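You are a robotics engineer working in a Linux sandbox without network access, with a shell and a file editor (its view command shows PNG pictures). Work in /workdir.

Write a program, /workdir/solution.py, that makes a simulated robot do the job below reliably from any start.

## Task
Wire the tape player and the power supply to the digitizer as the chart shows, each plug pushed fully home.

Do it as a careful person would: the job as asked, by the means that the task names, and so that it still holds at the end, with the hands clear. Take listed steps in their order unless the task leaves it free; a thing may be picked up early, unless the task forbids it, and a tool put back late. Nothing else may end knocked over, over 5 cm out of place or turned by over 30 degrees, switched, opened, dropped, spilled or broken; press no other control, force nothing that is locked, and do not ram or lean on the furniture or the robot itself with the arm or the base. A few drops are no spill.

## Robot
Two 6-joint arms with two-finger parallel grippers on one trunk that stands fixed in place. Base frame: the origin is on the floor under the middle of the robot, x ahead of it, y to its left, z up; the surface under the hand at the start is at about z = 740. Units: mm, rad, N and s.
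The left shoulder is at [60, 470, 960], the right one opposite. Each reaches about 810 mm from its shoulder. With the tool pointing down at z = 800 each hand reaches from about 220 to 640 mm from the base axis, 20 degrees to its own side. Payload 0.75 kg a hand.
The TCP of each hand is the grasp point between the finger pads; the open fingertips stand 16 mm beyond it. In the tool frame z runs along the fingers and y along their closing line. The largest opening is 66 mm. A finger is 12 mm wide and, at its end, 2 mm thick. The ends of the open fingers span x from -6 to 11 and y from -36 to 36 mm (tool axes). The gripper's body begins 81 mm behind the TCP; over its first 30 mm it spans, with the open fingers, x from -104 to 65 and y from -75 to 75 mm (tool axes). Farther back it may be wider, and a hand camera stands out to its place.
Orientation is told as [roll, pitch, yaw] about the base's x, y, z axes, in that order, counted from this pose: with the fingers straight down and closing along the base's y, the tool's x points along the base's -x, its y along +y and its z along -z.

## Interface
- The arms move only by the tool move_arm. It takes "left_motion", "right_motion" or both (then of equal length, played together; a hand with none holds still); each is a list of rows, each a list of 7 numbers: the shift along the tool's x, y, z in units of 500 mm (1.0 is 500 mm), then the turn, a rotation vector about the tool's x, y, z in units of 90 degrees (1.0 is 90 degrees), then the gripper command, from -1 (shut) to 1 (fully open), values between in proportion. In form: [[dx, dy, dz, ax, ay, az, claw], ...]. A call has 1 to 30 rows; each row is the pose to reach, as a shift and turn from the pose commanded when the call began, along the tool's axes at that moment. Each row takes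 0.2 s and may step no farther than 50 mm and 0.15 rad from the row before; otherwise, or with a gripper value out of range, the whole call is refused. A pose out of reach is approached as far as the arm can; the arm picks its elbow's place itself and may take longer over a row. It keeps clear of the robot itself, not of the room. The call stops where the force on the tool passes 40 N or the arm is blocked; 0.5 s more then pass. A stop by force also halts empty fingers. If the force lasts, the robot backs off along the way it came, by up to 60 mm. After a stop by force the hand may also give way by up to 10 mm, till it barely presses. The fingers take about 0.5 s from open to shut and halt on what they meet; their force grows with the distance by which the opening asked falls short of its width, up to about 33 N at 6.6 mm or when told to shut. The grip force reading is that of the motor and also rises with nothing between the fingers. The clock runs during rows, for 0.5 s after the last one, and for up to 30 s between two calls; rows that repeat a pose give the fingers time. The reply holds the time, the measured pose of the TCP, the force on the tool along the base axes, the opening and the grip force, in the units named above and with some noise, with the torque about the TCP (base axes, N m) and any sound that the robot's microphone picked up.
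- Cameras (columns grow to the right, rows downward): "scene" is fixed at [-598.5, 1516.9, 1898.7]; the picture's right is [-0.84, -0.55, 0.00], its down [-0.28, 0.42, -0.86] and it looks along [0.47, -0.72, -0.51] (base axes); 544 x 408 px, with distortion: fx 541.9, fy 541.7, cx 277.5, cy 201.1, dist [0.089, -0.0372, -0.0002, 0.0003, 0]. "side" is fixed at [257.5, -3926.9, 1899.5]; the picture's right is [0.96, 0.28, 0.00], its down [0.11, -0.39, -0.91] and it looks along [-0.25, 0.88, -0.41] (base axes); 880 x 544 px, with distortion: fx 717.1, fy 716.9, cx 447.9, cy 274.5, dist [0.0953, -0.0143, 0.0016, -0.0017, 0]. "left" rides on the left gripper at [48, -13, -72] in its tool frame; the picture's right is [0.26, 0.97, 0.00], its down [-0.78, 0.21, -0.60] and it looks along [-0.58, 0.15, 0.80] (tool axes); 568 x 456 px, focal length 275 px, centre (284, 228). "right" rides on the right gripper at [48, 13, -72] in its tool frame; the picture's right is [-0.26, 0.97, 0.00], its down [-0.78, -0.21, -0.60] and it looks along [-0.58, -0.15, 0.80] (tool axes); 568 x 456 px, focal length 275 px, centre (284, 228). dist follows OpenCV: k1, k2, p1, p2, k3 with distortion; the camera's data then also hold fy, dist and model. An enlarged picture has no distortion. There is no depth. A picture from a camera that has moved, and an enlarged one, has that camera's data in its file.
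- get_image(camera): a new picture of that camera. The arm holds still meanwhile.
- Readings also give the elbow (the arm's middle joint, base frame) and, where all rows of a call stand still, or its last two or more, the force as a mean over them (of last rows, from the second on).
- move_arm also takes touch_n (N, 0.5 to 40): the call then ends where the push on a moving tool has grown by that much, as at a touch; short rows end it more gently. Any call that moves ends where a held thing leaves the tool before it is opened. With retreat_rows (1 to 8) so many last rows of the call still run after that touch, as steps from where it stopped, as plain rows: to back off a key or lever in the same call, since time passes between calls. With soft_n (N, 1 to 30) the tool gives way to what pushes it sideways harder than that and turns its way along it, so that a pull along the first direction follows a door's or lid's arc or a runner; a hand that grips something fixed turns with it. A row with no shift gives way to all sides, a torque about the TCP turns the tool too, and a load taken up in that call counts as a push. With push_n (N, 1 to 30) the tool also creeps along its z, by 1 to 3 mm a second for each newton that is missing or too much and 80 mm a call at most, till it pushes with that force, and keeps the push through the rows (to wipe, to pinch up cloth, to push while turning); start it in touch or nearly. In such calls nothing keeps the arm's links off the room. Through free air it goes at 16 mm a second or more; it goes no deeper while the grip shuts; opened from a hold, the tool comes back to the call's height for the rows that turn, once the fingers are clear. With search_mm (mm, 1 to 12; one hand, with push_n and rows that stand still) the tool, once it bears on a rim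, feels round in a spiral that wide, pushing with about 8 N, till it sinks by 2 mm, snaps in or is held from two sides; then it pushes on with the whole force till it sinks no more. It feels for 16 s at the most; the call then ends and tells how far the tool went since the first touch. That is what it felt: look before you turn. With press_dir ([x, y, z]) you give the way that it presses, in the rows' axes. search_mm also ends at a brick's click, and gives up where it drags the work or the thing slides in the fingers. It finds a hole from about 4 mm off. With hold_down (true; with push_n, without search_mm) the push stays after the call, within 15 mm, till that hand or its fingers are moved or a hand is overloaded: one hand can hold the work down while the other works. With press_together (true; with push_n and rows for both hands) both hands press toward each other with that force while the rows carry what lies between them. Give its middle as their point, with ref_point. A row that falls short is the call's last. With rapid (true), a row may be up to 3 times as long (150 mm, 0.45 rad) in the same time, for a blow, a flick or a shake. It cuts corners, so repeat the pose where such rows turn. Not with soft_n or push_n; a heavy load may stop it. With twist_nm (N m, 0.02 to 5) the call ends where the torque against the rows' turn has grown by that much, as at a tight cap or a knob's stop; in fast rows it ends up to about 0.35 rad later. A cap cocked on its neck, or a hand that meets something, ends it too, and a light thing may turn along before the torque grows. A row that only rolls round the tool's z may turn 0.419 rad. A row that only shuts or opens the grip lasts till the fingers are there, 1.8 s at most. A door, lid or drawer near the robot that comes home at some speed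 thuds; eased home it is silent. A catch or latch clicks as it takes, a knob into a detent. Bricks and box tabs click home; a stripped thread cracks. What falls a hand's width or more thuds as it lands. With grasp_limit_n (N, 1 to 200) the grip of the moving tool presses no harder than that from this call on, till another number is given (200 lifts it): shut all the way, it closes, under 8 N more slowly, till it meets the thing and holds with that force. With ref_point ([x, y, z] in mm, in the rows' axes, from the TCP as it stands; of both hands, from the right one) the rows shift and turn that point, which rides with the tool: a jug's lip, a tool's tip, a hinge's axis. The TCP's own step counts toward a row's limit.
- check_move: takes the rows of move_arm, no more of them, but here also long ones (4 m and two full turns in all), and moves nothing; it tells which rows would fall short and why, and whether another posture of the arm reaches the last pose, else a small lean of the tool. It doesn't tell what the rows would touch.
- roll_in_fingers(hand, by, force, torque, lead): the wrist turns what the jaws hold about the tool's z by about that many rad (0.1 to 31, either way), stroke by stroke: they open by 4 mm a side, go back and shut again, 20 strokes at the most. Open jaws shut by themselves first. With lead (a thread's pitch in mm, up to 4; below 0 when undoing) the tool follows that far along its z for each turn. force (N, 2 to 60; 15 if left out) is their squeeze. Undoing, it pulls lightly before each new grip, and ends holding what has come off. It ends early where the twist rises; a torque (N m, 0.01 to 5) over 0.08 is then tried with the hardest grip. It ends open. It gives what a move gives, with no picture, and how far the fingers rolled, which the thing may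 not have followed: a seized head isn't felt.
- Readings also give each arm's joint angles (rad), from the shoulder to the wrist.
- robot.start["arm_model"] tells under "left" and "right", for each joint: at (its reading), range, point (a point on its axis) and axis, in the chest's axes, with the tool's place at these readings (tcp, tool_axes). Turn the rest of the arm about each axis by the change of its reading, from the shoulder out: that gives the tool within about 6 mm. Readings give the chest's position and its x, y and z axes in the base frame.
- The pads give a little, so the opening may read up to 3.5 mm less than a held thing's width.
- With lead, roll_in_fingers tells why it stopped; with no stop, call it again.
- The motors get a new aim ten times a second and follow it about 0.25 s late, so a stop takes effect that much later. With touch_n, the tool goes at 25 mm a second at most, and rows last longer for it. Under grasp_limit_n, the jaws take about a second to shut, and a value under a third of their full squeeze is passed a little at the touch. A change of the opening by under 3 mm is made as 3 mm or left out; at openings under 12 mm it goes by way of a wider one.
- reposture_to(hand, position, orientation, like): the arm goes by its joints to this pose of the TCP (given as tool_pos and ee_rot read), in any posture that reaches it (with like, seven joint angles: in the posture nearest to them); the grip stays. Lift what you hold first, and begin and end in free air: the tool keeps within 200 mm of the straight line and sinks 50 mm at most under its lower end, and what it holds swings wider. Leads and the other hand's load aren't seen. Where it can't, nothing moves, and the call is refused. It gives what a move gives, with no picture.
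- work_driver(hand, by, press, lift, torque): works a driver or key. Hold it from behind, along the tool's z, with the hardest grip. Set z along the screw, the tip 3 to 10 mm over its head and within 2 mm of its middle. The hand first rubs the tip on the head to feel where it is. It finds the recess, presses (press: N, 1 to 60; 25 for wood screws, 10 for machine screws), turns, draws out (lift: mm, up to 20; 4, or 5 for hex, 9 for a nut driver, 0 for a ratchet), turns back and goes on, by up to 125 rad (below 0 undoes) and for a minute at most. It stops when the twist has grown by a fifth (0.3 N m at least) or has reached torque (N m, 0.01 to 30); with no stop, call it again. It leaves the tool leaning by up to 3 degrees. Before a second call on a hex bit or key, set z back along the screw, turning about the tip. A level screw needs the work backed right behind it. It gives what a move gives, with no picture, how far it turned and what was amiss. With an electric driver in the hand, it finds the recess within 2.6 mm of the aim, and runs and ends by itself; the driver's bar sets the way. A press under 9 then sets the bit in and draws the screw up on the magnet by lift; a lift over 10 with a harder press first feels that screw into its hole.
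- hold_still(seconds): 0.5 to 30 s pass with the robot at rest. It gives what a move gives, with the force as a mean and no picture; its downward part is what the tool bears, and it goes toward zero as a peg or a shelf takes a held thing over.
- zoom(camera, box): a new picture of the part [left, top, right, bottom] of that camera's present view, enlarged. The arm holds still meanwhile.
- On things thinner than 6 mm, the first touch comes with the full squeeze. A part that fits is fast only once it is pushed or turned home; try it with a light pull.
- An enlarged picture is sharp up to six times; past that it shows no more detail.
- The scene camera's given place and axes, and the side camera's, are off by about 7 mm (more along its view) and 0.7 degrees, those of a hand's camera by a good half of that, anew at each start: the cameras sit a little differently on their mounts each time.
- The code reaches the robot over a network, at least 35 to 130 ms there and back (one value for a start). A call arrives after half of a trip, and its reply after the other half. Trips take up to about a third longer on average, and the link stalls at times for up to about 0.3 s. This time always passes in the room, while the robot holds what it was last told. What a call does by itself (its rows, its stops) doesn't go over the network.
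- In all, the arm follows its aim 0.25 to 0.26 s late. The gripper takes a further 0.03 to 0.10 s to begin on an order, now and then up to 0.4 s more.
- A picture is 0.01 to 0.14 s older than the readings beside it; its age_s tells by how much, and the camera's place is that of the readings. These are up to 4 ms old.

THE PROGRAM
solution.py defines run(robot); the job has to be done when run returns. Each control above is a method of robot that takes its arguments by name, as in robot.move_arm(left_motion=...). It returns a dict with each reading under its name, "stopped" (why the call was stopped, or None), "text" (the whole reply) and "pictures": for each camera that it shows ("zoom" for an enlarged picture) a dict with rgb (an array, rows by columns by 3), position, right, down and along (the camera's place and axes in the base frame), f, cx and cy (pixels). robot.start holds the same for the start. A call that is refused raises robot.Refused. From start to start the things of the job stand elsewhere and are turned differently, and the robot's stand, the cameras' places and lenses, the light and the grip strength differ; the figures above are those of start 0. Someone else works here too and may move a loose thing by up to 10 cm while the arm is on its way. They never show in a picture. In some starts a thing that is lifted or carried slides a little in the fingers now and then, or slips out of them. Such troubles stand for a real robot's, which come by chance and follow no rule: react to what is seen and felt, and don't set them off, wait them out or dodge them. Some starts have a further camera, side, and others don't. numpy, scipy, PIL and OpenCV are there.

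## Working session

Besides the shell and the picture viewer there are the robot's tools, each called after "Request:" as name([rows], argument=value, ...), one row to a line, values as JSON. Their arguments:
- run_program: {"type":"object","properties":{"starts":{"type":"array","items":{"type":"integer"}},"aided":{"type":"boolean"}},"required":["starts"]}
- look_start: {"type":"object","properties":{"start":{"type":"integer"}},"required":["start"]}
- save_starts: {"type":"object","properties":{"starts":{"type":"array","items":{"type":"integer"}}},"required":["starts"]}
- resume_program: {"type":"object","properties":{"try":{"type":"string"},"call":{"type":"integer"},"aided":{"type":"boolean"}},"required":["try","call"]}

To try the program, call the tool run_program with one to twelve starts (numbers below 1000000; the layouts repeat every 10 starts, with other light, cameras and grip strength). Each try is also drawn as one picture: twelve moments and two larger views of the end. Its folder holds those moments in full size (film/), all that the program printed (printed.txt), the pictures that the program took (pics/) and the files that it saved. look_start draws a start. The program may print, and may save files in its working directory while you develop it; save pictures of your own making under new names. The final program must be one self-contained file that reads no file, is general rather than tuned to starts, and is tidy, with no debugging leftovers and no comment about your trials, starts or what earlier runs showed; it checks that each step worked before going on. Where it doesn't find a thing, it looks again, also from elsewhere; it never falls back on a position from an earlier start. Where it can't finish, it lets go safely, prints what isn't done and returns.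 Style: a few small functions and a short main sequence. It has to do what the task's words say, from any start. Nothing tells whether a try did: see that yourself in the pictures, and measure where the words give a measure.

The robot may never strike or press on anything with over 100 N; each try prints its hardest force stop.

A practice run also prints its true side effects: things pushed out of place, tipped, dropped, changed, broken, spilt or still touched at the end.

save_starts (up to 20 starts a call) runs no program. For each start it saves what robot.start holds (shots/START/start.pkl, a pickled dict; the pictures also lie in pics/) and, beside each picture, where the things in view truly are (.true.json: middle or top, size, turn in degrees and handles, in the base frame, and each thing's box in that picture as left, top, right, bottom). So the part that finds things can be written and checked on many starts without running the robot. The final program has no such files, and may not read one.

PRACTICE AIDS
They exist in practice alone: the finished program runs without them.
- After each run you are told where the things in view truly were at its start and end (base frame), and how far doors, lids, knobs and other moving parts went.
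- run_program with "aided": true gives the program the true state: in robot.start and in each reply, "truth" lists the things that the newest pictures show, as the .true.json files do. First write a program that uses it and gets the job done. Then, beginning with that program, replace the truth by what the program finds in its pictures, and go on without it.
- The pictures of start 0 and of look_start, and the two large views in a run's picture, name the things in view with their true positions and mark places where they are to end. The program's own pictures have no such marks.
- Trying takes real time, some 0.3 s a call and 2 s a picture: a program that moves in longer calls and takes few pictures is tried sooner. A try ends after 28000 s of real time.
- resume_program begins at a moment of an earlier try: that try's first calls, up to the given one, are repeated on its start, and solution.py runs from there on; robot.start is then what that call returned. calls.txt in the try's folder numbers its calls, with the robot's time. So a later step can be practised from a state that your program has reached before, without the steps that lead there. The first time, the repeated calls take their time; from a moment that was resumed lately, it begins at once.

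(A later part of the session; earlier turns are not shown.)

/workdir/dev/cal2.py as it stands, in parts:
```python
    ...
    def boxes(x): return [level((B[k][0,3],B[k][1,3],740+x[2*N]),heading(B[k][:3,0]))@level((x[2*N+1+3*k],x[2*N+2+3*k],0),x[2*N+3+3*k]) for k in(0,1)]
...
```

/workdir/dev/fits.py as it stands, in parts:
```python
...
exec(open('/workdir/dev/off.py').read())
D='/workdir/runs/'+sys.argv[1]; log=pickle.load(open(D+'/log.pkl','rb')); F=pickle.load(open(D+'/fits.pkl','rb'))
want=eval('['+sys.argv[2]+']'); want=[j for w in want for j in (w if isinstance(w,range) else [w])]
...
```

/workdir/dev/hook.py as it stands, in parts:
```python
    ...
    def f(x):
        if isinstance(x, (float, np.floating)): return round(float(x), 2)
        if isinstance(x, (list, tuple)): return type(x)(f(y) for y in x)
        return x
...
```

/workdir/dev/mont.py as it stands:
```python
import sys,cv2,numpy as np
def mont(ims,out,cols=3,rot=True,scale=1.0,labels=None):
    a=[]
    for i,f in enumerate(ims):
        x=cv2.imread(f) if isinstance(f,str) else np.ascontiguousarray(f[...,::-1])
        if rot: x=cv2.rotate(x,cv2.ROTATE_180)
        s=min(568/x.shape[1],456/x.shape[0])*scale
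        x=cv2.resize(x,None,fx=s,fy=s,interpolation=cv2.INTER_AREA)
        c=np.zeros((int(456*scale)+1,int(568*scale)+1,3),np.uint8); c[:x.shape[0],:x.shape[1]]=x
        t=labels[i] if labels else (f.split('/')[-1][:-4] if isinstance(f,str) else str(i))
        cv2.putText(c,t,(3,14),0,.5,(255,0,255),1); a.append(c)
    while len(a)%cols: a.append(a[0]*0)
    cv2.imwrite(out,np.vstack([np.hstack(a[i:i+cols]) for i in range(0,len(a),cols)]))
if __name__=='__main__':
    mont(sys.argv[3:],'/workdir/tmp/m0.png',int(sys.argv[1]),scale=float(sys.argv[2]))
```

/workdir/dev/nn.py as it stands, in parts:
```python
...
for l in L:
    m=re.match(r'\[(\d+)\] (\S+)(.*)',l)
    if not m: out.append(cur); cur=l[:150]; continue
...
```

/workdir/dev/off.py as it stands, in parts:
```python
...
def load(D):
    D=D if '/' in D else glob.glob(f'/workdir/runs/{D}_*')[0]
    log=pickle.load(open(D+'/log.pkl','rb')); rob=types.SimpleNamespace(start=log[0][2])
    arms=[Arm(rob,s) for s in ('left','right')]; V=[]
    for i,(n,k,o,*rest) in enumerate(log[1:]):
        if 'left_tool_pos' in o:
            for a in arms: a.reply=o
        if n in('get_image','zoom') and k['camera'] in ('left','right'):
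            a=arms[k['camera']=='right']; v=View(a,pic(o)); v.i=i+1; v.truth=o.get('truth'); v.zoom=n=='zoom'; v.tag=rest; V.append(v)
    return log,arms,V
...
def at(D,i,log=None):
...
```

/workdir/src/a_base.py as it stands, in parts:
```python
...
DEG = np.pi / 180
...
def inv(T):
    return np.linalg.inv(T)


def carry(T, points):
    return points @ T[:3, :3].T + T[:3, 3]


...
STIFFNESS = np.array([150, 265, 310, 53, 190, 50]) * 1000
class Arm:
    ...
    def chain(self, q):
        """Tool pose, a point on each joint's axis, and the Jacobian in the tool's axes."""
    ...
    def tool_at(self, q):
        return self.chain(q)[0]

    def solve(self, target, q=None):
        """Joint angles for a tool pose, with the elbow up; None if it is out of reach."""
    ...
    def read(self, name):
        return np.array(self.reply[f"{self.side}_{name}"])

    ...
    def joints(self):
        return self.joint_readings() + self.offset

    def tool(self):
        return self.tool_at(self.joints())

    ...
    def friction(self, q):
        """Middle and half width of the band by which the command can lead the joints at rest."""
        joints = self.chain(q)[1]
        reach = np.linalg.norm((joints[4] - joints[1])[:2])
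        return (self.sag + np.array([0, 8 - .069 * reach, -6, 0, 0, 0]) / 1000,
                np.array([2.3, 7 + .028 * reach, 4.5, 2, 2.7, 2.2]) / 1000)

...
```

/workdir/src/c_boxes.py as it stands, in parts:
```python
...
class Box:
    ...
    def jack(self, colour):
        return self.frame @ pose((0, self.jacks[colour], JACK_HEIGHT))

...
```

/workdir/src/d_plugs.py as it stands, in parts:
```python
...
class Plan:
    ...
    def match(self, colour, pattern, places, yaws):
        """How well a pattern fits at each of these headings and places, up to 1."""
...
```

```bash
cd /workdir && for s in 3 7; do python3 dev/nn.py runs/014_start$s | cut -c1-900; echo; done
```

```text
[58] calibration 47 3 9 741 find(160,0.93,0.6,d=-46,47)
[94] JOB black [ 289 -151 748] right 24 power supply |[104] descended 3.48 [ 1.2 -0.1 2.4]| |[107] held 11.6 50 0.68 [ 0. 0.1 1.5 0. -2. -0.2]| |[109] held 11.6 57 0.75 [ 1.1 -0.2 -0.5 0. -2.4 -0. ]| find roll0 -15.0<2> -1.5 -3.3 2.2 p0: 4.4 p7: 6.4 p10: 6.8 p12: 7.1<3> p14: 7.1<9> p16: 7.3<10> gap[pow b]5.8q0.66 |[151] held 11.4 52 0.68 [ 1.2 0.1 0.5 -0. -5.3 0. ]| 5.6 p0: 5.3 p7: 5.4<2> p10: 5.3<6> p12: 6.1<8> p14: 6.3<10>
[189] JOB yellow [364 78 748] left 24 digitizer |[201] held 11.6 65 0.92 [ 0.4 0.1 -4.6 -0. 9.2 -0. ]| |[204] held 11.6 64 0.93 [-0.1 -0.1 0.1 0. 0. -0.3]| find |[207] held 11.6 67 0.96 [ 0.1 0. -0. 0. -0.1 0. ]| find |[210] held 11.6 64 0.91 [-0.1 -0. 0. 0. 0.1 -0. ]| find |[213] held 11.6 61 0.88 [-0. -0. -0. 0. 0.2 0. ]| find |[214] trouble in hand <<run_path>.Box object at 0x7f99a0e78f50>| |[214] laying down [413.9 -9.9 748.3] -40.03| |[219] TROUBLE <<run_path>.Box object at 0x7f99a0e78f50>| find
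[249] JOB yellow [411 -13 752] left 24 digitizer |[260] held 11.6 68 0.94 [ 1.2 -0.1 -3.1 0. 5.7 -0.6]| |[262] held 11.6 67 0.92 [ 0.3 0. -0.2 0. -0.1 -0.2]| find roll0 -13.4 -3.4 3.5 p0: 9.2 p7: 10.0 p10: 13.2 gap[dig y]1.2
[287] JOB white [627 229 748] left 42 tape player |[297] held 11.7 56 0.78 [0. 0.5 2.4 0. 0.5 0.3]| |[299] held 11.6 62 0.89 [-0.6 -0. 0.1 0. -0. 0.3]| find |[302] held 11.6 60 0.86 [ 0.1 0. -0. 0. 0. -0. ]| find |[305] held 11.6 61 0.87 [-0. -0. 0. -0. -0. -0.1]| find |[308] held 11.6 60 0.86 [-0.1 -0. 0. 0. 0.1 -0. ]| find |[309] trouble in hand <<run_path>.Box object at 0x7f99a0d9a3c0>| |[309] laying down [569.4 108.4 748.3] 7.4| |[314] TROUBLE <<run_path>.Box object at 0x7f99a0d9a3c0>| find
[330] JOB yellow [627 106 748] left 42 tape player |[340] held 11.6 61 0.87 [-0.1 0. 0. 0. -0.2 -0.1]| |[342] held 11.6 64 0.91 [-0.5 -0.1 -0. 0. -0.1 -0.1]| find roll0 -13.0 -2.8 4.1 p0: 12.7 p7: 13.4 gap[tap y]0.7
[360] JOB red [278 -68 748] left 33 digitizer |[369] descended 2.18 [ 1.3 -0.6 1.4]| |[372] held 11.6 66 0.9 [-0.5 -0. 0.1 -0. -0.4 -0.5]| |[374] held 11.6 66 0.9 [ 0.2 -0. -0.2 0. 0. -0.2]| find |[377] held 11.6 67 0.92 [ 0. 0. -0.1 -0. 0. 0. ]| find roll-10 -12.9 -3.0 4.3 p0: 10.6 p7: 13.6 gap[dig r]0.9
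[404] JOB white [577 103 748] left 42 tape player |[406] TROUBLE the white plug does not lie as it did|
[406] JOB white [626 75 748] left 42 tape player |[416] held 11.6 48 0.7 [ 0.4 0.2 -0.3 0. 0. 0.3]| |[418] held 11.6 56 0.81 [-0. 0.1 -0.1 0. -0.2 0.1]| find |[421] held 11.6 59 0.87 [-1. -0.1 0.2 0. 0.5 0.3]| find |[424] held 11.6 55 0.8 [ 0.8 0.1 -0.2 0. -0.2 -0.2]| find |[427] held 11.6 57 0.81 [ 0.3 0. -0.1 0. -0.3 -0.2]| find |[428] trouble in hand <<run_path>.Box object at 0x7f99a0d9a3c0>| |[428] laying down [588.9 147.8 748.3] 7.73| |[433] TROUBLE <<run_path>.Box object at 0x7f99a0d9a3c0>| find
[463] JOB white [598 150 754] left 33 digitizer |[475] held 11.3 53 0.82 [ 0.1 0.2 -4.1 -0. 6.3 0.5]| |[477] held 11.3 55 0.85 [ 0.2 0.1 -0.1 0. -0. 0.3]| find roll10 -12.0 -1.4(0,2) -3.2 4.9 p0: |[493] held 11.3 35 0.51 [-1.7 -0.1 0.1 0. -0.5 0.4]| 7.1(1,-4) p7: 10.1(2,-2) p10: 10.0(1,-1) p12: 9.3<2> p14: 9.8<3> p16: 9.6<6> p19: 9.4<5> |[512] gap: box unclear 79 0.7| find gap[dig w]5.0 |[522] descended 3.18 [-0.1 1.4 2.1]| |[524] held 11.4 53 0.68 [ 0.7 0.1 -1.2 0. -1.1 -0.4]| 8.0 p0: 8.0 p7: 8.3 p10: 9.1<6> p12: 9.9<14>
[544] JOB black [393 91 748] right 24 digitizer |[554] descended 1.66 [0.7 0. 1.1]| |[557] held 11.6 57 0.78 [-0.9 0.2 -0.8 0. 0.8 0.7]| |[559] held 11.6 56 0.76 [-0.2 0.1 0.1 0. -1.3 0.5]| find roll0 -14.1 -2.9 2.9 p0: 3.6 p7: 6.1 p10: 6.9<9> p12: 6.8<14> gap[dig b]5.9q0.52 gap[dig b]5.4q0.54 |[585] gap: box unclear 57 0.66| find
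[622] JOB red [687 301 748] left 42 tape player |[633] held 11.3 60 0.88 [ 0.6 0. -0.1 -0. -0.6 -0.6]| |[635] held 11.2 61 0.88 [-0.3 0.2 0.1 0. -0.6 0.5]| find |[638] held 11.2 60 0.87 [-0.1 -0. 0. -0. 0.1 0.1]| find |[641] held 11.2 61 0.88 [ 0. -0. -0. 0. -0. -0.1]| find |[644] held 11.2 60 0.87 [-0.1 -0. 0. -0. 0.1 0.1]| find |[645] trouble in hand <<run_path>.Box object at 0x7f99a0d9a3c0>| |[645] laying down [569.4 128.1 748.3] 8.25| |[650] TROUBLE <<run_path>.Box object at 0x7f99a0d9a3c0>| find
[670] JOB red [569 124 748] left 42 tape player |[679] descended 3.49 [1.9 0.3 2.3]| |[682] held 11.6 66 0.97 [-1.5 0.2 -1.4 0. 0.6 0.4]| |[684] held 11.6 61 0.9 [-1.1 -0. 0.2 0. 0.1 0.4]| find roll0 -14.2 -3.2 5.8 p0: 7.8<2> p7: 10.0 p10: 10.9 p12: |[700] !! move_arm stopped in row 10 (left hand): the force on the tool passed | 11.6(1,-2) p14: |[702] !! move_arm stopped in row 12 (left hand): the force on the tool passed | 9.3 p16: |[704] !! move_arm stopped in row 10 (left hand): the force on the tool passed | 9.0 p19: |[706] !! move_arm stopped in row 10 (left hand): the force on the tool passed | 9.0 p22: |[708] !! move_arm stopped in row 10 (left hand): the force on the tool passed | 8.6 p26: |[710] !! move_arm stopped in row 13 (left hand): the force on the tool passed | 8.1 gap[tap r]7.2 |[726] held 11.6 54 0.82 [ 0.5 -0.2 -0.4 -0. -1.9 -0.6]| 7.8 p0: |[728] !! move_arm stopped in
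[801] PULL black [664 541 748] False right [340 -93 748] 10 [-23 -74 0 ] |[813] descended 3.66 [-0.3 -0.3 2.6]| |[814] pinch 1.8| |[817] pulled 2.0|
[907] PULL black [688 574 748] False right [ 393 -138 748] 10 [-115 -28 0 ] |[911] TROUBLE the black cable does not lie as it did|
[971] PULL black [677 569 748] False right [ 402 -142 748] 10 [-124 -25 0 ] |[975] TROUBLE the black cable does not lie as it did|
[1028] PULL black [659 618 748] True left [578 632 748] 10 [-106 -622 0 ] |[1030] TROUBLE the black cable does not lie as it did|
cpu 155 s, 429 pictures

[58] calibration 45 3 7 738 find(148,0.88,0.6,d=-26,25)
[93] JOB red [ 475 -175 745 ] right 24 digitizer |[103] held 11.5 82 0.8 [ 0.7 -1.1 1.5 -0. -1.6 0.1]| |[105] held 11.5 87 0.84 [-0. -0.1 0. 0. -0.2 -0.4]| find roll0 -12.7 -3.3 4.2 p0: 8.8 p7: 10.1 p10: 10.4 p12: 13.1 gap[dig r]0.7
[131] JOB black [ 373 -307 745 ] right 24 power supply |[141] held 11.5 65 0.66 [ 0.5 -1.2 1.2 0. -2.3 0.3]| |[143] held 11.5 68 0.69 [ 0.3 -0.2 -0.1 0. -0.3 -0.5]| find roll-10 -15.2<2> -0.9 -4.9(1,2) 3.7 p0: 5.5 p7: 6.3 p10: 6.7 p12: |[162] held 11.5 58 0.59 [-0.7 0.1 0.4 -0. -0.3 0.1]| 6.3 p14: 6.2<2> p16: 6.0<7> p19: |[168] held 11.5 57 0.58 [-0.3 0.1 0.2 0. 0.5 0. ]| 5.9<9> gap[pow b]-1.7q0.27 gap[pow b]-1.5q0.36 gap[pow b]5.0q0.27
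[230] JOB black [406 10 745 ] right 16 power supply |[243] held 11.5 63 0.64 [ 1. -1. 0.5 -0. 0.7 0.1]| |[245] held 11.5 66 0.67 [ 1.2 -0.1 -0.5 0. -4.5 0.6]| find |[246] trouble in hand <<run_path>.Box object at 0x7fa4bbf9d090>| |[246] laying down [ 394.4 -325.1 745. ] -38.59| |[251] TROUBLE <<run_path>.Box object at 0x7fa4bbf9d090>| find
[288] JOB black [ 397 -330 745 ] right 24 digitizer |[297] held 11.5 37 0.39 [ 0.2 -1. 0.7 0. 5.8 -0.4]| |[297] TROUBLE the black plug is not held well|
[306] JOB black [ 428 -315 745 ] right 24 digitizer |[314] held 11.5 58 0.62 [ 2.7 -1.2 -0.2 0. 6.7 0.5]| |[316] held 11.5 69 0.73 [ 0.8 -0.3 -0.3 0. -0.9 -0.1]| find roll-10 -13.7 -3.1 4.4 p0: 5.1 p7: 6.7 p10: 7.1<2> p12: 7.7<3> p14: 7.2<9> p16: 7.1<11> gap[dig b]5.1 |[347] held 11.5 73 0.71 [ 1.4 -1.1 1.3 0. -5.1 0.8]| 4.9 p0: 5.4 p7: 6.5 p10: 6.3<3> p12: 7.0<5> p14: 6.9<6> p16: 7.4<7>
[369] JOB red [361 77 745 ] left 24 tape player |[379] held 11.5 79 0.81 [-1.4 0.4 0.4 0. -0.5 -0.8]| |[381] held 11.5 81 0.8 [-0.2 0.1 0.2 0. -0.2 0.5]| find roll10 -12.0 -4.3 3.9 p0: 9.0 p7: 13.3 gap[tap r]0.2
[404] JOB white [312 226 745 ] left 24 tape player |[414] held 11.5 78 0.78 [-2.4 0.3 1.2 -0. -0.8 -0.4]| |[416] held 11.5 83 0.81 [-0.1 0.2 -0. 0. -0.1 0.5]| find roll10 -10.9 -2.5 4.2 p0: 8.8 p7: 10.1 p10: 14.0 gap[tap w]0.4
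[452] JOB yellow [494 14 745 ] left 24 digitizer |[461] held 11.2 80 0.91 [ 0.6 0.4 -0.4 -0. -1. -0.7]| |[463] held 11.2 74 0.87 [ 0.1 -0. -0.1 -0. -0. 0.2]| find roll-20 -11.2 -3.3 -2.7(-0,2) -2.8 2.9 p0: 5.1(0,-2) p7: |[491] held 11.5 55 0.53 [-1.5 0.7 -0.3 -0. -2.5 0.9]| 4.7(-0,-6)<2> p10: |[493] held 11.5 54 0.52 [ 0.2 0.3 -0.6 -0. -1.4 0.6]| 2.4<16> |[500] gap: box unclear 49 0.3| find(263,0.79,0.6,d=6,6) gap[dig y]-2.3q0.16 gap[dig y]-2.3q0.13
[535] JOB yellow [527 -73 745 ] right 33 digitizer |[543] held 11.5 70 0.74 [ 0.2 -1.2 1.5 0. -1.4 -0.1]| |[545] held 11.5 75 0.8 [-0.2 0.1 0.1 -0. 0. 0.1]| find |[548] held 11.5 75 0.8 [ 0.1 -0. -0. 0. -0.1 0. ]| find |[551] held 11.5 75 0.8 [ 0. -0. 0. -0. -0. -0.]| find |[554] held 11.5 74 0.79 [-0.1 0. 0. 0. 0.2 -0. ]| find |[555] trouble in hand <<run_path>.Box object at 0x7fa4bbf9cf50>| |[555] laying down [336.1 167.5 745. ] 57.77| |[560] TROUBLE <<run_path>.Box object at 0x7fa4bbf9cf50>| find
[599] JOB yellow [422 293 745 ] left 24 tape player |[608] held 11.5 72 0.73 [-0.7 0.3 0.9 0. -1.7 -0.9]| |[610] held 11.5 79 0.78 [-0.1 0.2 0.1 -0. -0.5 0.7]| find roll0 -12.6 -3.3 3.5 p0: 8.7 p7: 10.1 p10: 13.5 gap[tap y]0.6
[639] JOB white [ 302 -174 745 ] right 24 digitizer |[651] held 11.5 66 0.64 [ 1.2 -1.2 1.1 -0. -1.5 -0.4]| |[653] held 11.5 75 0.73 [ 0.1 -0.2 -0.1 -0. -0.8 -0.4]| find roll0 -15.0<2> -2.5 4.8 p0: 8.9 p7: 10.9 p10: 11.3 p12: 12.6 p14: 14.4 gap[dig w]0.9
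[686] JOB yellow [315 167 745 ] left 24 digitizer |[697] held 11.5 81 0.84 [-0.9 0.3 0.8 0. -1.5 -1. ]| |[699] held 11.5 81 0.81 [ 0.1 0.2 -0.2 -0. -0.1 0.3]| find roll-20 -15.0 -2.7(1,3) -3.6 3.2 p0: 4.0(-0,-3) p7: 4.6(-1,-7)<4> p10: 3.2(2,0)<13> |[726] gap: box unclear 61 0.47| find(249,0.77,0.6,d=6,4) gap[dig y]-2.3q0.14 gap[dig y]-2.4q0.17
[819] PULL black [ 435 -337 745 ] True right [ 479 -279 745 ] 10 [-104 72 0 ] |[821] TROUBLE the black cable does not lie as it did|
[882] PULL black [ 471 -358 745 ] True right [ 499 -288 745 ] 25 [-105 61 0 ] |[884] TROUBLE the black cable does not lie as it did|
[945] PULL black [ 217 -441 745 ] True right [ 467 -263 745 ] 10 [ 24 135 0 ] |[947] TROUBLE the black cable does not lie as it did|
[1009] PULL black [ 215 -370 745 ] True right [ 457 -275 745 ] 25 [ 34 128 0 ] |[1018] pinch 0.0| |[1021] pulled 0.0|
[1036] JOB black [ 541 -209 745 ] right 24 power supply |[1047] held 11.5 58 0.59 [ 0.9 -1.2 0.8 0. -2.5 0. ]| |[1049] held 11.5 64 0.65 [ 0.2 -0.1 -0.1 -0. -0.2 -0.1]| find roll-20 -16.9<4> -2.7 3.9 p0: 5.5 p7: 6.8 p10: 10.6 gap[pow b]-0.3
[1136] PULL yellow [424 -76 745] True left [435 -9 745 ] 10 [36 97 0 ] |[1147] pinch 2.4| |[1150] pulled 2.4|
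[1229] PULL yellow [532 -46 745 ] True left [482 55 745 ] 10 [-126 53 0 ] |[1233] TROUBLE the yellow cable does not lie as it did|
[1289] PULL yellow [538 -44 745 ] True right [481 57 745 ] 40 [-125 50 0 ] |[1291] TROUBLE the yellow cable does not lie as it did|
cpu 188 s, 550 pictures
```

```bash
cd /workdir && head -5 runs/014_start1/calls.txt; sed -n 92,104p runs/014_start1/calls.txt | cut -c1-200; cat > tmp/t4.py <<'E'
exec(open('/workdir/dev/off.py').read())
log=pickle.load(open('runs/014_start1/log.pkl','rb'))
for i in (94,96): print(i,log[i][0],log[i][2].get('truth'))
E
python3 tmp/t4.py; grep -n "tip" runs/014_start1/notes.txt | head -12
```

```text
1 4.4 s move_arm
2 5.2 s reposture_to
3 8.6 s move_arm
4 9.4 s reposture_to
5 13.7 s move_arm
92 143.7 s move_arm
93 143.8 s zoom
94 147.2 s move_arm
95 147.2 s zoom
96 149.4 s move_arm
97 149.4 s zoom
98 152.2 s move_arm
99 152.3 s zoom
100 155.9 s move_arm
101 156.0 s zoom
102 160.0 s move_arm
103 160.1 s zoom
104 164.5 s move_arm
94 move_arm [{'name': 'yellow lead', 'centre': [436.0, 22.0, 743.0], 'corners': [[463.0, 199.0, 746.0], [463.0, 199.0, 746.0], [369.0, -152.0, 746.0], [369.0, -152.0, 746.0]], 'top_z': 746.0}, {'name': 'yellow plug', 'centre': [458.0, 223.0, 747.0], 'size': [13.0, 13.0, 52.0], 'yaw': -171.0, 'tilt': 90, 'foot_top_z': [740.0, 753.0]}, {'name': 'yellow plug', 'centre': [362.0, -175.0, 747.0], 'size': [13.0, 13.0, 52.0], 'yaw': 145.0, 'tilt': 90, 'foot_top_z': [740.0, 753.0]}, {'name': 'white lead', 'centre': [403.0, 86.0, 744.0], 'corners': [[438.0, -127.0, 746.0], [368.0, 300.0, 746.0], [368.0, 300.0, 746.0], [438.0, -127.0, 746.0]], 'top_z': 746.0}, {'name': 'white plug', 'centre': [365.0, 324.0, 747.0], 'size': [13.0, 13.0, 52.0], 'yaw': -175.0, 'tilt': 90, 'foot_top_z': [740.0, 753.0]},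 {'name': 'white plug', 'centre': [436.0, -151.0, 747.0], 'size': [13.0, 13.0, 52.0], 'yaw': -3.0, 'tilt': 90, 'foot_top_z': [739.0, 754.0]}, {'name': 'red lead', 'centre': [322.0, -81.0, 743.0], 'corners': [[376.0, 174.0, 747.0], [376.0, 174.0, 747.0], [269.0, -335.0, 746.0], [269.0, -335.0, 746.0]], 'top_z': 747.0}, {'name': 'red plug', 'centre': [381.0, 197.0, 747.0], 'size': [13.0, 13.0, 52.0], 'yaw': 176.0, 'tilt': 89, 'foot_top_z': [739.0, 754.0]}, {'name': 'red plug', 'centre': [264.0, -359.0, 747.0], 'size': [13.0, 13.0, 52.0], 'yaw': -8.0, 'tilt': 90, 'foot_top_z': [740.0, 753.0]}, {'name': 'black lead', 'centre': [319.0, -193.0, 757.0], 'corners': [[443.0, -190.0, 787.0], [317.0, -145.0, 754.0], [258.0, -187.0, 745.0], [309.0, -288.0, 746.0]], 'top_z': 787.0}, {'name': 'black plug', 'centre': [465.0, -191.0, 786.0], 'size': [13.0, 13.0, 48.0], 'yaw': -103.0, 'tilt': 87, 'foot_top_z': [777.0, 795.0]}, {'name': 'black plug', 'centre': [328.0, -299.0, 747.0], 'size': [13.0, 13.0, 48.0], 'yaw': -120.0, 'tilt': 90, 'foot_top_z': [737.0, 756.0]}, {'name': 'digitizer', 'centre': [563.0, -119.0, 777.0], 'size': [240.0, 140.0, 75.0], 'yaw': -94.0, 'tilt': 0, 'foot_top_z': [740.0, 815.0]}, {'name': 'power supply', 'centre': [514.0, -343.0, 777.0], 'size': [110.0, 140.0, 75.0], 'yaw': -118.0, 'tilt': 0, 'foot_top_z': [740.0, 815.0]}, {'name': 'wiring chart', 'centre': [793.0, -204.0, 882.0], 'size': [420.0, 162.0, 284.0], 'yaw': -89.0, 'tilt': 0, 'foot_top_z': [740.0, 1024.0]}, {'name': 'tape player', 'centre': [614.0, 219.0, 785.0], 'size': [360.0, 250.0, 90.0], 'yaw': -91.0, 'tilt': 0, 'foot_top_z': [740.0, 830.0]}]
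96 move_arm [{'name': 'yellow lead', 'centre': [436.0, 22.0, 743.0], 'corners': [[463.0, 199.0, 746.0], [463.0, 199.0, 746.0], [369.0, -152.0, 746.0], [369.0, -152.0, 746.0]], 'top_z': 746.0}, {'name': 'yellow plug', 'centre': [458.0, 223.0, 747.0], 'size': [13.0, 13.0, 52.0], 'yaw': -171.0, 'tilt': 90, 'foot_top_z': [740.0, 753.0]}, {'name': 'yellow plug', 'centre': [362.0, -175.0, 747.0], 'size': [13.0, 13.0, 52.0], 'yaw': 145.0, 'tilt': 90, 'foot_top_z': [740.0, 753.0]}, {'name': 'white lead', 'centre': [403.0, 86.0, 744.0], 'corners': [[438.0, -127.0, 746.0], [368.0, 300.0, 746.0], [368.0, 300.0, 746.0], [438.0, -127.0, 746.0]], 'top_z': 746.0}, {'name': 'white plug', 'centre': [365.0, 324.0, 747.0], 'size': [13.0, 13.0, 52.0], 'yaw': -175.0, 'tilt': 90, 'foot_top_z': [740.0, 753.0]}, {'name': 'white plug', 'centre': [436.0, -151.0, 747.0], 'size': [13.0, 13.0, 52.0], 'yaw': -3.0, 'tilt': 90, 'foot_top_z': [739.0, 754.0]}, {'name': 'red lead', 'centre': [322.0, -81.0, 743.0], 'corners': [[376.0, 174.0, 747.0], [376.0, 174.0, 747.0], [269.0, -335.0, 746.0], [269.0, -335.0, 746.0]], 'top_z': 747.0}, {'name': 'red plug', 'centre': [381.0, 197.0, 747.0], 'size': [13.0, 13.0, 52.0], 'yaw': 177.0, 'tilt': 89, 'foot_top_z': [739.0, 754.0]}, {'name': 'red plug', 'centre': [264.0, -359.0, 747.0], 'size': [13.0, 13.0, 52.0], 'yaw': -8.0, 'tilt': 90, 'foot_top_z': [740.0, 753.0]}, {'name': 'black lead', 'centre': [320.0, -193.0, 758.0], 'corners': [[444.0, -189.0, 787.0], [318.0, -145.0, 755.0], [259.0, -187.0, 745.0], [309.0, -288.0, 746.0]], 'top_z': 788.0}, {'name': 'black plug', 'centre': [466.0, -191.0, 786.0], 'size': [13.0, 13.0, 48.0], 'yaw': -104.0, 'tilt': 87, 'foot_top_z': [777.0, 796.0]}, {'name': 'black plug', 'centre': [328.0, -299.0, 747.0], 'size': [13.0, 13.0,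 48.0], 'yaw': -120.0, 'tilt': 90, 'foot_top_z': [737.0, 756.0]}, {'name': 'digitizer', 'centre': [563.0, -119.0, 777.0], 'size': [240.0, 140.0, 75.0], 'yaw': -94.0, 'tilt': 0, 'foot_top_z': [740.0, 815.0]}, {'name': 'power supply', 'centre': [514.0, -343.0, 777.0], 'size': [110.0, 140.0, 75.0], 'yaw': -118.0, 'tilt': 0, 'foot_top_z': [740.0, 815.0]}, {'name': 'wiring chart', 'centre': [793.0, -204.0, 882.0], 'size': [420.0, 162.0, 284.0], 'yaw': -89.0, 'tilt': 0, 'foot_top_z': [740.0, 1024.0]}, {'name': 'tape player', 'centre': [614.0, 219.0, 785.0], 'size': [360.0, 250.0, 90.0], 'yaw': -91.0, 'tilt': 0, 'foot_top_z': [740.0, 830.0]}]
23:[87] tip [-13.2 -0.6 -1.5] 30 1.0 [ 0.2 -0.7 0.2 0.4] F -5.1
24:[93] tip [-2.1 0.1 0.3] 33 0.97 [-0.5 0.1 0.1 -0.2] F 4.66
25:[95] tip [ 3.2 0. -0. ] 36 1.0 [ 0.4 -0.1 0.4 -0.1] F -9.54
27:[97] tip [ 4.7 -0.1 -0.3] 35 0.97 [-0.2 0.3 -0.2 0.1] F -13.96
29:[99] tip [ 6.5 -0. -0.1] 37 1.0 [ 0.2 -0.3 0.1 0. ] F -16.88
31:[101] tip [ 7.3 -0.2 -0.3] 36 1.0 [ 1. -0.6 -0. 0.3] F -19.64
33:[103] tip [ 7.4 -0.2 -0.4] 35 0.97 [ 1.3 -0.7 0.1 0.3] F -20.17
35:[105] tip [ 7. -0.2 -0.2] 33 0.94 [10.1 -6.5 -0. 2.6] F -11.68
37:[107] tip [ 6.9 -0.6 -0.5] 33 0.97 [12.4 -8.1 0.3 3.6] F -9.01
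40:[119] tip [4.4 0.1 0.4] 28 1.0 [ 0.5 -0.4 0.5 0.8] F 4.55
43:[121] tip [ 4.8 0.1 -0.1] 25 1.0 [0.1 0.1 0.1 0.1] F -16.83
45:[123] tip [ 6.4 -0.5 -1.6] 25 0.89 [ 1.2 -0.5 0.1 0.3] F -20.33
```

```bash
cd /workdir && cat > dev/pushes.py <<'E'
"true tilt and estimated pose of the held plug at each tip look"
exec(open('/workdir/dev/off.py').read())
for D in sys.argv[1:]:
    log=pickle.load(open(D+'/log.pkl','rb')); fits=pickle.load(open(D+'/fits.pkl','rb')); L=open(D+'/notes.txt').read().split('\n'); line=''
    for l in L:
        m=re.match(r'\[(\d+)\] (\S+)(.*)',l)
        if not m: continue
        i=int(m[1])
        if m[2]=='JOB': print(line); line=D[-1]+f' [{i}] '+m[3].split()[0]+' '+m[3].split(']')[1]+':'; colour=m[3].split()[0]
        if m[2]=='push': line+=' p'+m[3].strip()
        if m[2]=='tip':
            fs=[f for f in fits if f[0]==i]
            if len(fs)<2: continue
            rel=inv(fs[1][1])@fs[0][1]; ax=rel[:3,0]; d=carry(rel,np.array([10. if colour=='black' else 14.,0,0]))[0]
            if d<-6 or len(line)>230: continue
            tr=log[i][2].get('truth') or log[i-1][2].get('truth'); tr=[t for t in tr if t['name']==colour+' plug']
            side=log[i][1]['camera']; tp=[e[2][side+'_tool_pos'] for e in log[:i+1] if side+'_tool_pos' in e[2]][-1]
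            t=min(tr,key=lambda t:np.linalg.norm(np.subtract(t['centre'],tp))) if tr else {'tilt':0}
            line+=f" {d:.1f}[{ax[1]/DEG:.0f},{ax[2]/DEG:.0f}|{90-t['tilt']}]"
    print(line)
E
python3 dev/pushes.py runs/014_start{0,1,9,7,3} | grep "\[.*|"
```

```text
0 [93] red  right 24.0 digitizer: -3.8[0,-0|1] -3.4[0,0|1] 4.3[0,-1|1] p0 8.7[-1,-1|1] p7 9.8[-1,-1|1] p10 9.6[-1,-1|1] p12 14.0[-1,-1|1]
0 [142] white  right 24.0 digitizer: -4.4[0,0|0] 3.3[-0,1|1] p0 8.1[-1,-0|1] p7 9.3[-1,-1|1] p10 13.5[-1,0|1]
0 [188] black  right 24.0 power supply: -3.9[-0,-0|2] 4.0[-0,-0|2] p0 4.3[-1,-1|2] p7 6.8[-1,-1|2] p10 9.1[-0,-0|3]
0 [226] black  right 24.0 digitizer: -3.3[0,0|0] 3.6[-0,-0|2] p0 4.0[-2,0|0] p7 6.8[-2,0|1] p10 10.5[-2,0|1]
0 [289] white  left 24.0 tape player: -2.8[-0,0|1] 4.1[-1,1|1] p0 8.4[-0,1|1] p7 10.0[-0,0|1] p10 13.7[-1,1|1]
0 [325] red  left 24.0 tape player: -3.4[-0,0|1] 3.2[-0,0|1] p0 7.3[0,0|1] p7 11.9[-0,-0|1] p10 13.8[-1,0|1]
0 [356] yellow  left 24.0 tape player: -3.0[0,0|1] 3.3[0,-0|1] p0 7.9[1,1|-1] p7 8.7[1,1|-1] p10 13.4[1,1|-1]
0 [520] yellow  left 24.0 digitizer: -3.1[0,1|0] 3.0[0,-0|1] p0 6.9[1,-1|1] p7 8.4[1,-1|2] p10 8.8[1,-1|2] p12 9.0[2,-2|2] p14 10.4[4,-2|0] p16 10.3[5,-2|0] 8.9[0,-1|1] p0 8.7[1,0|-1] p7 9.1[1,1|-1] p10 9.7[2,1|-1] p12 9.4[3,1|-1] p14 p0 p7 p10 p12 p14 p0 p7 p10 p12
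1 [73] black  right 24.0 digitizer: -2.1[0,1|1] 3.2[0,1|3] p0 4.7[-0,0|3] p7 6.5[-0,-0|4] p10 7.3[-1,-1|4] p12 7.4[-1,-1|4] p14 7.0[-3,-1|4] p16 6.9[-6,-2|4] 4.4[-0,4|-3] p0 4.8[-1,5|-4] p7 6.4[-2,4|-6] p10 5.1[-3,4|-6] p12 4.1[-3,4|-6] p14
1 [135] white  right 24.0 digitizer: -2.5[-0,0|1] 3.7[0,0|1] p0 8.2[0,-0|1] p7 9.9[0,-0|1] p10 10.7[1,-1|2] p12 13.9[2,-0|2]
1 [173] black  right 24.0 power supply: -2.5[0,1|2] 2.9[0,-1|3] p0 4.3[-0,-1|3] p7 6.5[0,-1|4] p10 6.7[-0,-2|4] p12 10.5[0,-2|4]
1 [208] white  left 24.0 tape player: -2.3[0,0|0] 4.1[-0,1|1] p0 8.7[0,1|1] p7 9.8[0,-0|1] p10 13.0[-0,-0|1]
1 [240] red  left 24.0 tape player: -3.9[0,-0|1] -3.2[-0,0|1] 3.7[0,-0|1] p0 7.9[0,-0|1] p7 9.1[1,-1|1] p10 13.4[0,-0|1]
1 [284] red  right 24.0 digitizer: -3.6[0,0|1] 3.2[-0,-1|1] p0 8.3[-1,-1|1] p7 10.3[-1,-1|1] p10 14.3[-0,0|1]
1 [357] yellow  left 24.0 tape player: -3.3[-0,-0|1] 3.3[-0,1|1] p0 4.2[2,2|-4] p7 5.1[3,2|-12] p10 5.6[3,1|-15] p12 5.7[4,0|-16] p14 6.5[4,-0|-16] p16 10.3[5,-0|-16] p19 9.9[4,-1|-14] p22 9.8[3,-1|-13] p26 13.9[1,-2|-9] 5.0[1,4|-4] p0 p7 p10 p12 p14 p16 p19 p22 p26
9 [83] white  right 24.0 digitizer: -1.5[0,0|0] -3.3[0,0|1] 4.5[0,-1|1] p0 9.3[-1,-0|0] p7 11.1[-1,-1|0] p10 11.4[-1,-1|1] p12 14.0[-0,-1|1] 12.8[-0,-0|0]
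9 [136] white  left 24.0 tape player: -2.9[0,0|1] 4.1[-0,0|1] p0 8.5[0,-0|1] p7 10.2[0,-0|2] p10 12.9[0,-0|2]
9 [168] red  right 24.0 digitizer: -3.1[-0,-0|1] 3.5[-0,-0|1] p0 8.7[-1,-1|1] p7 10.0[-1,-1|1] p10 10.4[-1,-1|1] p12 14.1[-1,-1|1]
9 [215] black  right 24.0 power supply: -3.7[-0,-0|1] 4.7[-0,0|1] p0 4.5[-1,0|0] p7 9.5[-1,1|1]
9 [319] red  left 24.0 tape player: -2.3[0,0|1] 3.5[1,-0|1] p0 8.0[1,1|0] p7 11.1[1,1|0] p10 13.5[0,2|0]
9 [360] yellow  left 24.0 digitizer: -3.0[0,0|1] 1.2[-0,-0|2] -5.1[0,1|1] -3.1[-0,0|1] 3.2[0,-0|2] p0 6.8[2,0|-1] p7 10.3[3,0|-2] p10 10.3[3,1|-2] p12 9.5[3,0|-2] 8.0[1,2|-1] p0 8.5[1,3|-3] p7 8.3[2,3|-3] p10 8.7[3,2|-1] p12 8.6[4,1|0] p14 p16
9 [443] yellow  left 24.0 tape player: -3.9[-0,-0|2] 3.8[-0,-0|2] p0 8.7[1,0|1] p7 9.7[1,0|1] p10 14.0[0,1|1]
9 [908] black  right 24.0 digitizer: -2.3[0,0|3] 4.5[0,-1|4] p0 4.9[-0,-1|5] p7 6.6[-1,-2|5] p10 6.9[-2,-1|5] p12 6.8[-3,-1|4] p14 6.7[-6,-0|4]
9 [950] black  right 24.0 digitizer: -3.0[0,1|2] -4.6[-0,-1|3] -2.8[-0,-0|3] -2.4[1,0|2] -2.2[0,1|2] -2.6[0,-0|3] -2.5[0,-0|2] -2.3[0,0|2] -2.2[0,1|2] -2.6[0,-0|2] -2.2[0,0|2] -3.0[-0,-0|2] -2.9[-0,0|2] -2.8[-0,0|2] -3.0[-0,-0|2] -3.4[0,-1|2] p0 p7 p10 p12 p14 p16 p0 p7 p10 p12 p14
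7 [93] red  right 24.0 digitizer: -3.3[-0,0|2] 4.2[-0,0|2] p0 8.8[-1,0|2] p7 10.1[-1,1|2] p10 10.4[-1,1|2] p12 13.1[-1,1|1]
7 [131] black  right 24.0 power supply: -0.9[-0,0|3] -4.9[-0,0|3] 3.7[-0,-2|6] p0 5.5[-0,-3|6] p7 6.3[-0,-4|7] p10 6.7[-0,-4|7] p12 6.3[-0,-4|7] p14 6.2[-0,-5|7] p16 6.0[-3,-4|7] p19 5.9[-6,-4|6]
7 [306] black  right 24.0 digitizer: -3.1[0,-0|3] 4.4[0,-0|4] p0 5.1[-1,-2|4] p7 6.7[-1,-2|5] p10 7.1[-1,-3|5] p12 7.7[-2,-2|5] p14 7.2[-4,-3|5] p16 7.1[-7,-3|5] 4.9[0,6|-1] p0 5.4[-0,6|-2] p7 6.5[-0,6|-2] p10 6.3[-1,6|-2] p12 7.0[-2,6|-2] p14 p16
7 [369] red  left 24.0 tape player: -4.3[0,-0|1] 3.9[0,-0|1] p0 9.0[1,0|0] p7 13.3[1,0|0]
7 [404] white  left 24.0 tape player: -2.5[-0,1|1] 4.2[-1,1|1] p0 8.8[-1,0|1] p7 10.1[0,-1|2] p10 14.0[-0,-1|2]
7 [452] yellow  left 24.0 digitizer: -3.3[0,0|1] -2.7[-0,0|1] -2.8[-0,0|1] 2.9[-0,1|1] p0 5.1[2,1|-6] p7 4.7[3,3|-11] p10 2.4[6,4|-19]
7 [599] yellow  left 24.0 tape player: -3.3[-0,1|1] 3.5[-0,-0|2] p0 8.7[1,-0|1] p7 10.1[1,-0|1] p10 13.5[1,-1|1]
7 [639] white  right 24.0 digitizer: -2.5[0,0|1] 4.8[0,-0|1] p0 8.9[-0,-1|1] p7 10.9[-0,-1|1] p10 11.3[0,-2|1] p12 12.6[0,-3|2] p14 14.4[1,-2|1]
7 [686] yellow  left 24.0 digitizer: -2.7[0,-0|1] -3.6[0,0|0] 3.2[-0,-0|1] p0 4.0[2,-0|-5] p7 4.6[4,-1|-12] p10 3.2[2,-0|-17]
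7 [1036] black  right 24.0 power supply: -2.7[0,-0|3] 3.9[-1,-0|2] p0 5.5[-1,0|2] p7 6.8[-1,0|2] p10 10.6[-0,1|2]
3 [94] black  right 24.0 power supply: -1.5[0,-0|3] -3.3[0,0|2] 2.2[1,-0|3] p0 4.4[1,-1|4] p7 6.4[1,-1|4] p10 6.8[1,-1|4] p12 7.1[2,-0|5] p14 7.1[2,-0|5] p16 7.3[2,1|5] 5.6[0,5|-4] p0 5.3[0,5|-4] p7 5.4[0,5|-3] p10 5.3[1,4|-3] p12 6.1[1,3|-3] p14
3 [249] yellow  left 24.0 digitizer: -3.4[-0,0|1] 3.5[0,-0|1] p0 9.2[1,1|-1] p7 10.0[1,1|-2] p10 13.2[1,1|-2]
3 [330] yellow  left 42.0 tape player: -2.8[-0,0|0] 4.1[-0,-0|0] p0 12.7[-0,0|0] p7 13.4[0,-0|0]
3 [360] red  left 33.0 digitizer: -3.0[0,0|0] 4.3[-0,-0|0] p0 10.6[0,-0|1] p7 13.6[0,-1|1]
3 [463] white  left 33.0 digitizer: -1.4[0,1|0] -3.2[0,0|0] 4.9[0,-0|1] p0 7.1[1,-1|-6] p7 10.1[2,2|-6] p10 10.0[2,1|-5] p12 9.3[2,1|-4] p14 9.8[2,1|-1] p16 9.6[3,-0|0] p19 9.4[3,0|0] 8.0[-1,1|0] p0 8.0[-0,0|0] p7 8.3[0,-0|1] p10 9.1[1,-2|3] p12
3 [544] black  right 24.0 digitizer: -2.9[0,1|2] 2.9[0,-1|3] p0 3.6[1,-1|3] p7 6.1[1,-1|4] p10 6.9[-2,-1|4] p12 6.8[-6,-1|4]
3 [670] red  left 42.0 tape player: -3.2[-0,-0|0] 5.8[0,-0|0] p0 7.8[1,3|-5] p7 10.0[1,2|-5] p10 10.9[2,1|-4] p12 11.6[2,0|-4] p14 9.3[1,-2|3] p16 9.0[1,-3|3] p19 9.0[1,-3|3] p22 8.6[1,-4|0] p26 8.1[1,-4|4] 7.8[-1,2|-2] p0 9.3[-0,4|-4] p7 p10 p12 p14 p16 p19
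```

```bash
cd /workdir && cat > dev/trace.py <<'E'
"trace.py RUN from to box colour : hand position in the jack frame, command lead and force"
exec(open('/workdir/dev/off.py').read())
np.set_printoptions(precision=1,suppress=True,linewidth=200)
D,a,b,bx,col=sys.argv[1:6]; log=pickle.load(open(D+'/log.pkl','rb')); J=None
for i in range(int(a),int(b)):
    if log[i][0]!='zoom' or log[i-1][0]!='move_arm': continue
    cell,v=at(D,i,log); arm=v.arm; box=cell.boxes[int(bx)]
    if J is None: J=box.jack(col)
    q=arm.joints(); T=arm.tool(); lead=(arm.aim+arm.offset-q)*1000; mid,band=arm.friction(q)
    tr=[t for t in log[i-1][2].get('truth',[]) if t['name']==col+' plug']; t=min(tr,key=lambda t:np.linalg.norm(t['centre']-T[:3,3])) if tr else None
    print(i,'tcp',carry(inv(J),T[:3,3]),'cmd',carry(inv(J),arm.tool_at(arm.aim+arm.offset-mid)[:3,3]),'lead-mid',lead-mid*1000,'F',arm.read('force')@J[:3,:3],t and (t['centre'],t['tilt']))
print('band',band*1000,'dq/dx',np.linalg.solve(arm.chain(q)[2],np.r_[J[:3,0]@T[:3,:3],0,0,0])*1000,'q',q)
Jt=arm.chain(q)[2]; R=J[:3,:3].T@T[:3,:3]; C=R@Jt[:3]@np.diag(1/STIFFNESS)@Jt[:3].T@R.T; print('K',np.linalg.inv(C).round(2).tolist())
E
grep -n "tip" runs/014_start7/notes.txt | sed -n '/\[70[0-9]\]/,/\[72[0-9]\]/p' | cut -c1-60; python3 dev/trace.py runs/014_start7 702 722 1 yellow; python3 dev/trace.py runs/014_start1 377 392 0 yellow;  python3 dev/trace.py runs/014_start0 543 560 1 yellow; python3 dev/trace.py runs/014_start7 147 165 2 black
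```

```text
298:[703] tip [-15. 3. -2.8] 31 0.97 [ 0.9 -0.3 0.2 -0.4] F 
299:[709] tip [-2.7 1.1 2.7] 43 1.0 [-0.5 -0.2 -0.4 -0.2] F 
300:[711] tip [-3.6 -0.1 -0.1] 38 0.97 [ 0.1 0.1 0.3 -0. ] F
301:[713] tip [3.2 0.3 0.3] 46 1.0 [-0.1 0. -0.1 0. ] F -11.
303:[715] tip [ 4. -0.2 -3.4] 43 1.0 [ 0.3 0.1 -0.1 -0.1] F 
305:[717] tip [ 4.6 -0.8 -7.4] 39 0.89 [ 4.5 1.3 0.1 -0.9] F
307:[719] tip [3.2 1.9 0.3] 11 0.22 [ 12.6 0.4 -10.6 1.2] F 
333:[1053] tip [-16.9 -0.3 -2. ] 31 0.89 [ 4.2 -0.9 0.9 -0.3
334:[1055] tip [-2.7 -0.1 -0.3] 39 0.97 [-0.8 0.1 0.2 -0.2] 
335:[1057] tip [ 3.9 -0. -0.3] 41 1.0 [-0.1 0. 0.1 0.1] F -1
337:[1059] tip [ 5.5 0. -0.2] 39 0.97 [ 0. 0. -0.1 0. ] F -1
339:[1061] tip [ 6.8 0.1 -0. ] 42 1.0 [ 0.3 0.1 0. -0.1] F -
341:[1063] tip [10.6 -0. -0. ] 40 1.0 [-0.2 0.1 0.1 -0. ] F 
703 tcp [-45.5   5.8   8.6] cmd [-44.1   7.1  -2.7] lead-mid [ -3.9  26.8 -19.1   7.8   6.3 -14.9] F [-6.8 13.7  3. ] ([513.0, -19.0, 782.0], 89)
709 tcp [-33.3   4.1  13.8] cmd [-31.7   3.2  13.8] lead-mid [-3.1  2.2 -2.5  5.2 -7.9 -8.8] F [-4.8  8.8 -1. ] ([526.0, -18.0, 788.0], 89)
711 tcp [-34.2   3.   10.8] cmd [-35.2   3.1   9.5] lead-mid [ 0.7  0.   3.7  2.2 -2.8 -4.3] F [ 3.  -6.7 -1.1] ([525.0, -19.0, 785.0], 90)
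713 tcp [-27.5   3.7  11.2] cmd [-20.7   9.5  -1.8] lead-mid [-12.3  25.8 -10.5  -4.   -1.   -1.7] F [-11.6  16.4   2.1] ([531.0, -17.0, 785.0], 89)
715 tcp [-26.4   1.8   8. ] cmd [-17.    7.3  -3. ] lead-mid [-15.   21.   -3.3  -9.7 -16.6 -10.5] F [-15.9  22.4   3.5] ([532.0, -19.0, 783.0], 95)
717 tcp [-20.5   2.    4.5] cmd [ 1.3 14.9 -3. ] lead-mid [-34.3  21.3 -16.1 -16.1  -2.  -11.8] F [-14.4   8.1   2.7] ([537.0, -17.0, 780.0], 102)
719 tcp [-8.8  4.7  1.7] cmd [14.  19.4 -5. ] lead-mid [-34.9  18.8 -13.2 -23.9  -1.6   3.3] F [-11.7   1.8   3.2] ([547.0, -12.0, 778.0], 107)
band [ 2.3 23.5  4.5  2.   2.7  2.2] dq/dx [-1.5  3.4 -6.9  1.3  3.1 -2.7] q [ 0.8  1.1  0.7 -0.2  0.9  1.2]
K [[1.91, -2.49, -1.18], [-2.49, 4.1, 1.79], [-1.18, 1.79, 1.25]]
377 tcp [-46.5   1.4  15. ] cmd [-48.4   0.6   9.2] lead-mid [ 5.4 11.3  1.4 -9.7 -6.1  6.6] F [-7.1  7.4  2. ] ([450.0, 92.0, 784.0], 89)
382 tcp [-38.5  -0.   16.8] cmd [-41.6  -0.1  18. ] lead-mid [  7.8  -7.3  11.3 -13.    0.2   5. ] F [ 5.4 -6.6 -0.8] ([459.0, 90.0, 785.0], 89)
384 tcp [-31.7   0.   16.9] cmd [-30.    2.4  10.5] lead-mid [-2.9 15.4 -5.5 -8.4  1.5  0.6] F [-10.1   7.4   1.6] ([465.0, 90.0, 785.0], 89)
386 tcp [-29.2  -0.9  13.4] cmd [-23.9   0.9   9.2] lead-mid [ -6.9  14.   -8.3 -13.7  -7.7  -7.8] F [-16.4  12.9   3.7] ([467.0, 90.0, 783.0], 94)
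388 tcp [-27.2  -1.2   9.3] cmd [-11.9   5.9   9.5] lead-mid [-21.6   7.2  -5.1 -39.6 -21.2   0.6] F [-18.1   5.7   6.2] ([468.0, 90.0, 780.0], 102)
390 tcp [-26.   -1.3   7.2] cmd [-6.2  8.8  7.1] lead-mid [-30.1  12.4 -13.6 -40.7 -17.6  -5.7] F [-28.9  14.3   5.6] ([468.0, 90.0, 779.0], 105)
band [ 2.3 21.4  4.5  2.   2.7  2.2] dq/dx [-1.5  2.  -4.   0.8  1.4 -2.5] q [ 0.9  0.8  1.3 -0.4  0.9  1.1]
K [[1.82, -1.35, -1.12], [-1.35, 1.69, 1.05], [-1.12, 1.05, 1.43]]
543 tcp [-46.6  -1.   11.5] cmd [-46.3   2.6  -1.3] lead-mid [-1.9 24.  -3.  -6.2 -1.   0.9] F [-4.5  5.6  3.3] ([448.0, 3.0, 785.0], 89)
548 tcp [-36.4  -0.2  11.6] cmd [-34.8   1.3  12. ] lead-mid [-3.8  2.5 -7.8  4.1  9.9 -8.1] F [ 2.9 -5.5 -0.6] ([458.0, 4.0, 785.0], 90)
550 tcp [-30.1   0.2  12.3] cmd [-24.6   6.9  -0.3] lead-mid [-13.4  23.8  -5.   -1.6  -3.4  -5.7] F [-11.9  13.2   2.7] ([464.0, 5.0, 785.0], 89)
552 tcp [-25.9  -0.5  12.4] cmd [-19.7   4.6  -1.1] lead-mid [-11.8  27.3  -6.7  -8.1 -12.1  -9.1] F [-15.3  19.3   6.4] ([468.0, 4.0, 786.0], 89)
554 tcp [-24.3  -0.5  12.5] cmd [-5.2 12.4  2.9] lead-mid [-32.1  27.8 -16.9 -23.2  -6.5  -8.2] F [-23.8  18.    5.7] ([470.0, 4.0, 786.0], 88)
556 tcp [-23.8  -0.6  12.5] cmd [ 1.  16.4  4.6] lead-mid [-41.8  24.1 -13.2 -30.7 -10.8  -5.8] F [-23.4  12.3   5.9] ([470.0, 4.0, 786.0], 88)
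558 tcp [-22.3  -0.2  12.5] cmd [ 5.2 18.9  5.6] lead-mid [-46.5  19.5  -7.  -33.7 -16.2  -2.1] F [-24.   14.4   5.3] ([471.0, 5.0, 786.0], 88)
band [ 2.3 23.1  4.5  2.   2.7  2.2] dq/dx [-1.5  2.8 -5.7  0.7  2.  -2.7] q [ 1.   1.   0.8 -0.4  1.1  1.2]
K [[1.74, -1.73, -0.97], [-1.73, 2.46, 1.16], [-0.97, 1.16, 1.14]]
147 tcp [-42.8   2.7  10.4] cmd [-41.1   2.8   5.4] lead-mid [ -1.6  14.7  -4.3 -10.6 -10.2   9.3] F [-7.2 -5.   2.6] ([473.0, -288.0, 784.0], 87)
150 tcp [-30.2   2.6  12.7] cmd [-28.4   2.6  15.2] lead-mid [-1.8 -2.9 -5.2  2.   3.8 -1.6] F [-1.5 -0.9 -1.4] ([486.0, -288.0, 786.0], 87)
152 tcp [-34.3   3.7  15.3] cmd [-34.5   4.6  23.3] lead-mid [  1.5 -21.6   6.3   4.    2.9  -5.1] F [ 8.3  5.  -4.3] ([482.0, -287.0, 788.0], 87)
154 tcp [-25.5   2.4  14.6] cmd [-23.3   0.5   9.5] lead-mid [ -4.   17.8 -11.9  -4.9   4.7   0.9] F [-11.5  -4.3   2.4] ([490.0, -288.0, 787.0], 84)
156 tcp [-23.8   2.4  14.4] cmd [-20.    0.6   7.9] lead-mid [ -5.6  22.9 -14.3  -9.2  -2.3   2. ] F [-18.5  -6.3   6.7] ([492.0, -288.0, 787.0], 84)
158 tcp [-22.6   2.5  14.3] cmd [-13.8  -1.6  12. ] lead-mid [-14.2  16.8 -17.6 -18.1  -8.4   4.4] F [-21.7  -5.8   4.6] ([493.0, -288.0, 788.0], 83)
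160 tcp [-21.8   2.6  14.5] cmd [-10.8  -2.6  13.7] lead-mid [-17.8  14.8 -18.9 -21.8 -11.9   2.8] F [-26.3  -6.3   6. ] ([493.0, -288.0, 788.0], 83)
162 tcp [-21.    2.9  14.6] cmd [-8.6 -3.4 15.1] lead-mid [-21.3  12.  -18.4 -23.2 -15.4  -1.5] F [-26.9  -6.1   4.6] ([494.0, -288.0, 788.0], 83)
164 tcp [-18.6   2.2  14.6] cmd [-5.5 -3.8 16.4] lead-mid [-20.9  10.4 -20.5 -23.2 -13.1   1.5] F [-21.2  -2.1   3.8] ([496.0, -289.0, 788.0], 83)
band [ 2.3 19.3  4.5  2.   2.7  2.2] dq/dx [-1.2  2.1 -4.1  1.1  1.3 -2.5] q [ 0.5  0.6  1.7 -0.5  0.7  0.8]
K [[2.36, 0.71, -1.47], [0.71, 0.83, -0.58], [-1.47, -0.58, 1.84]]
```

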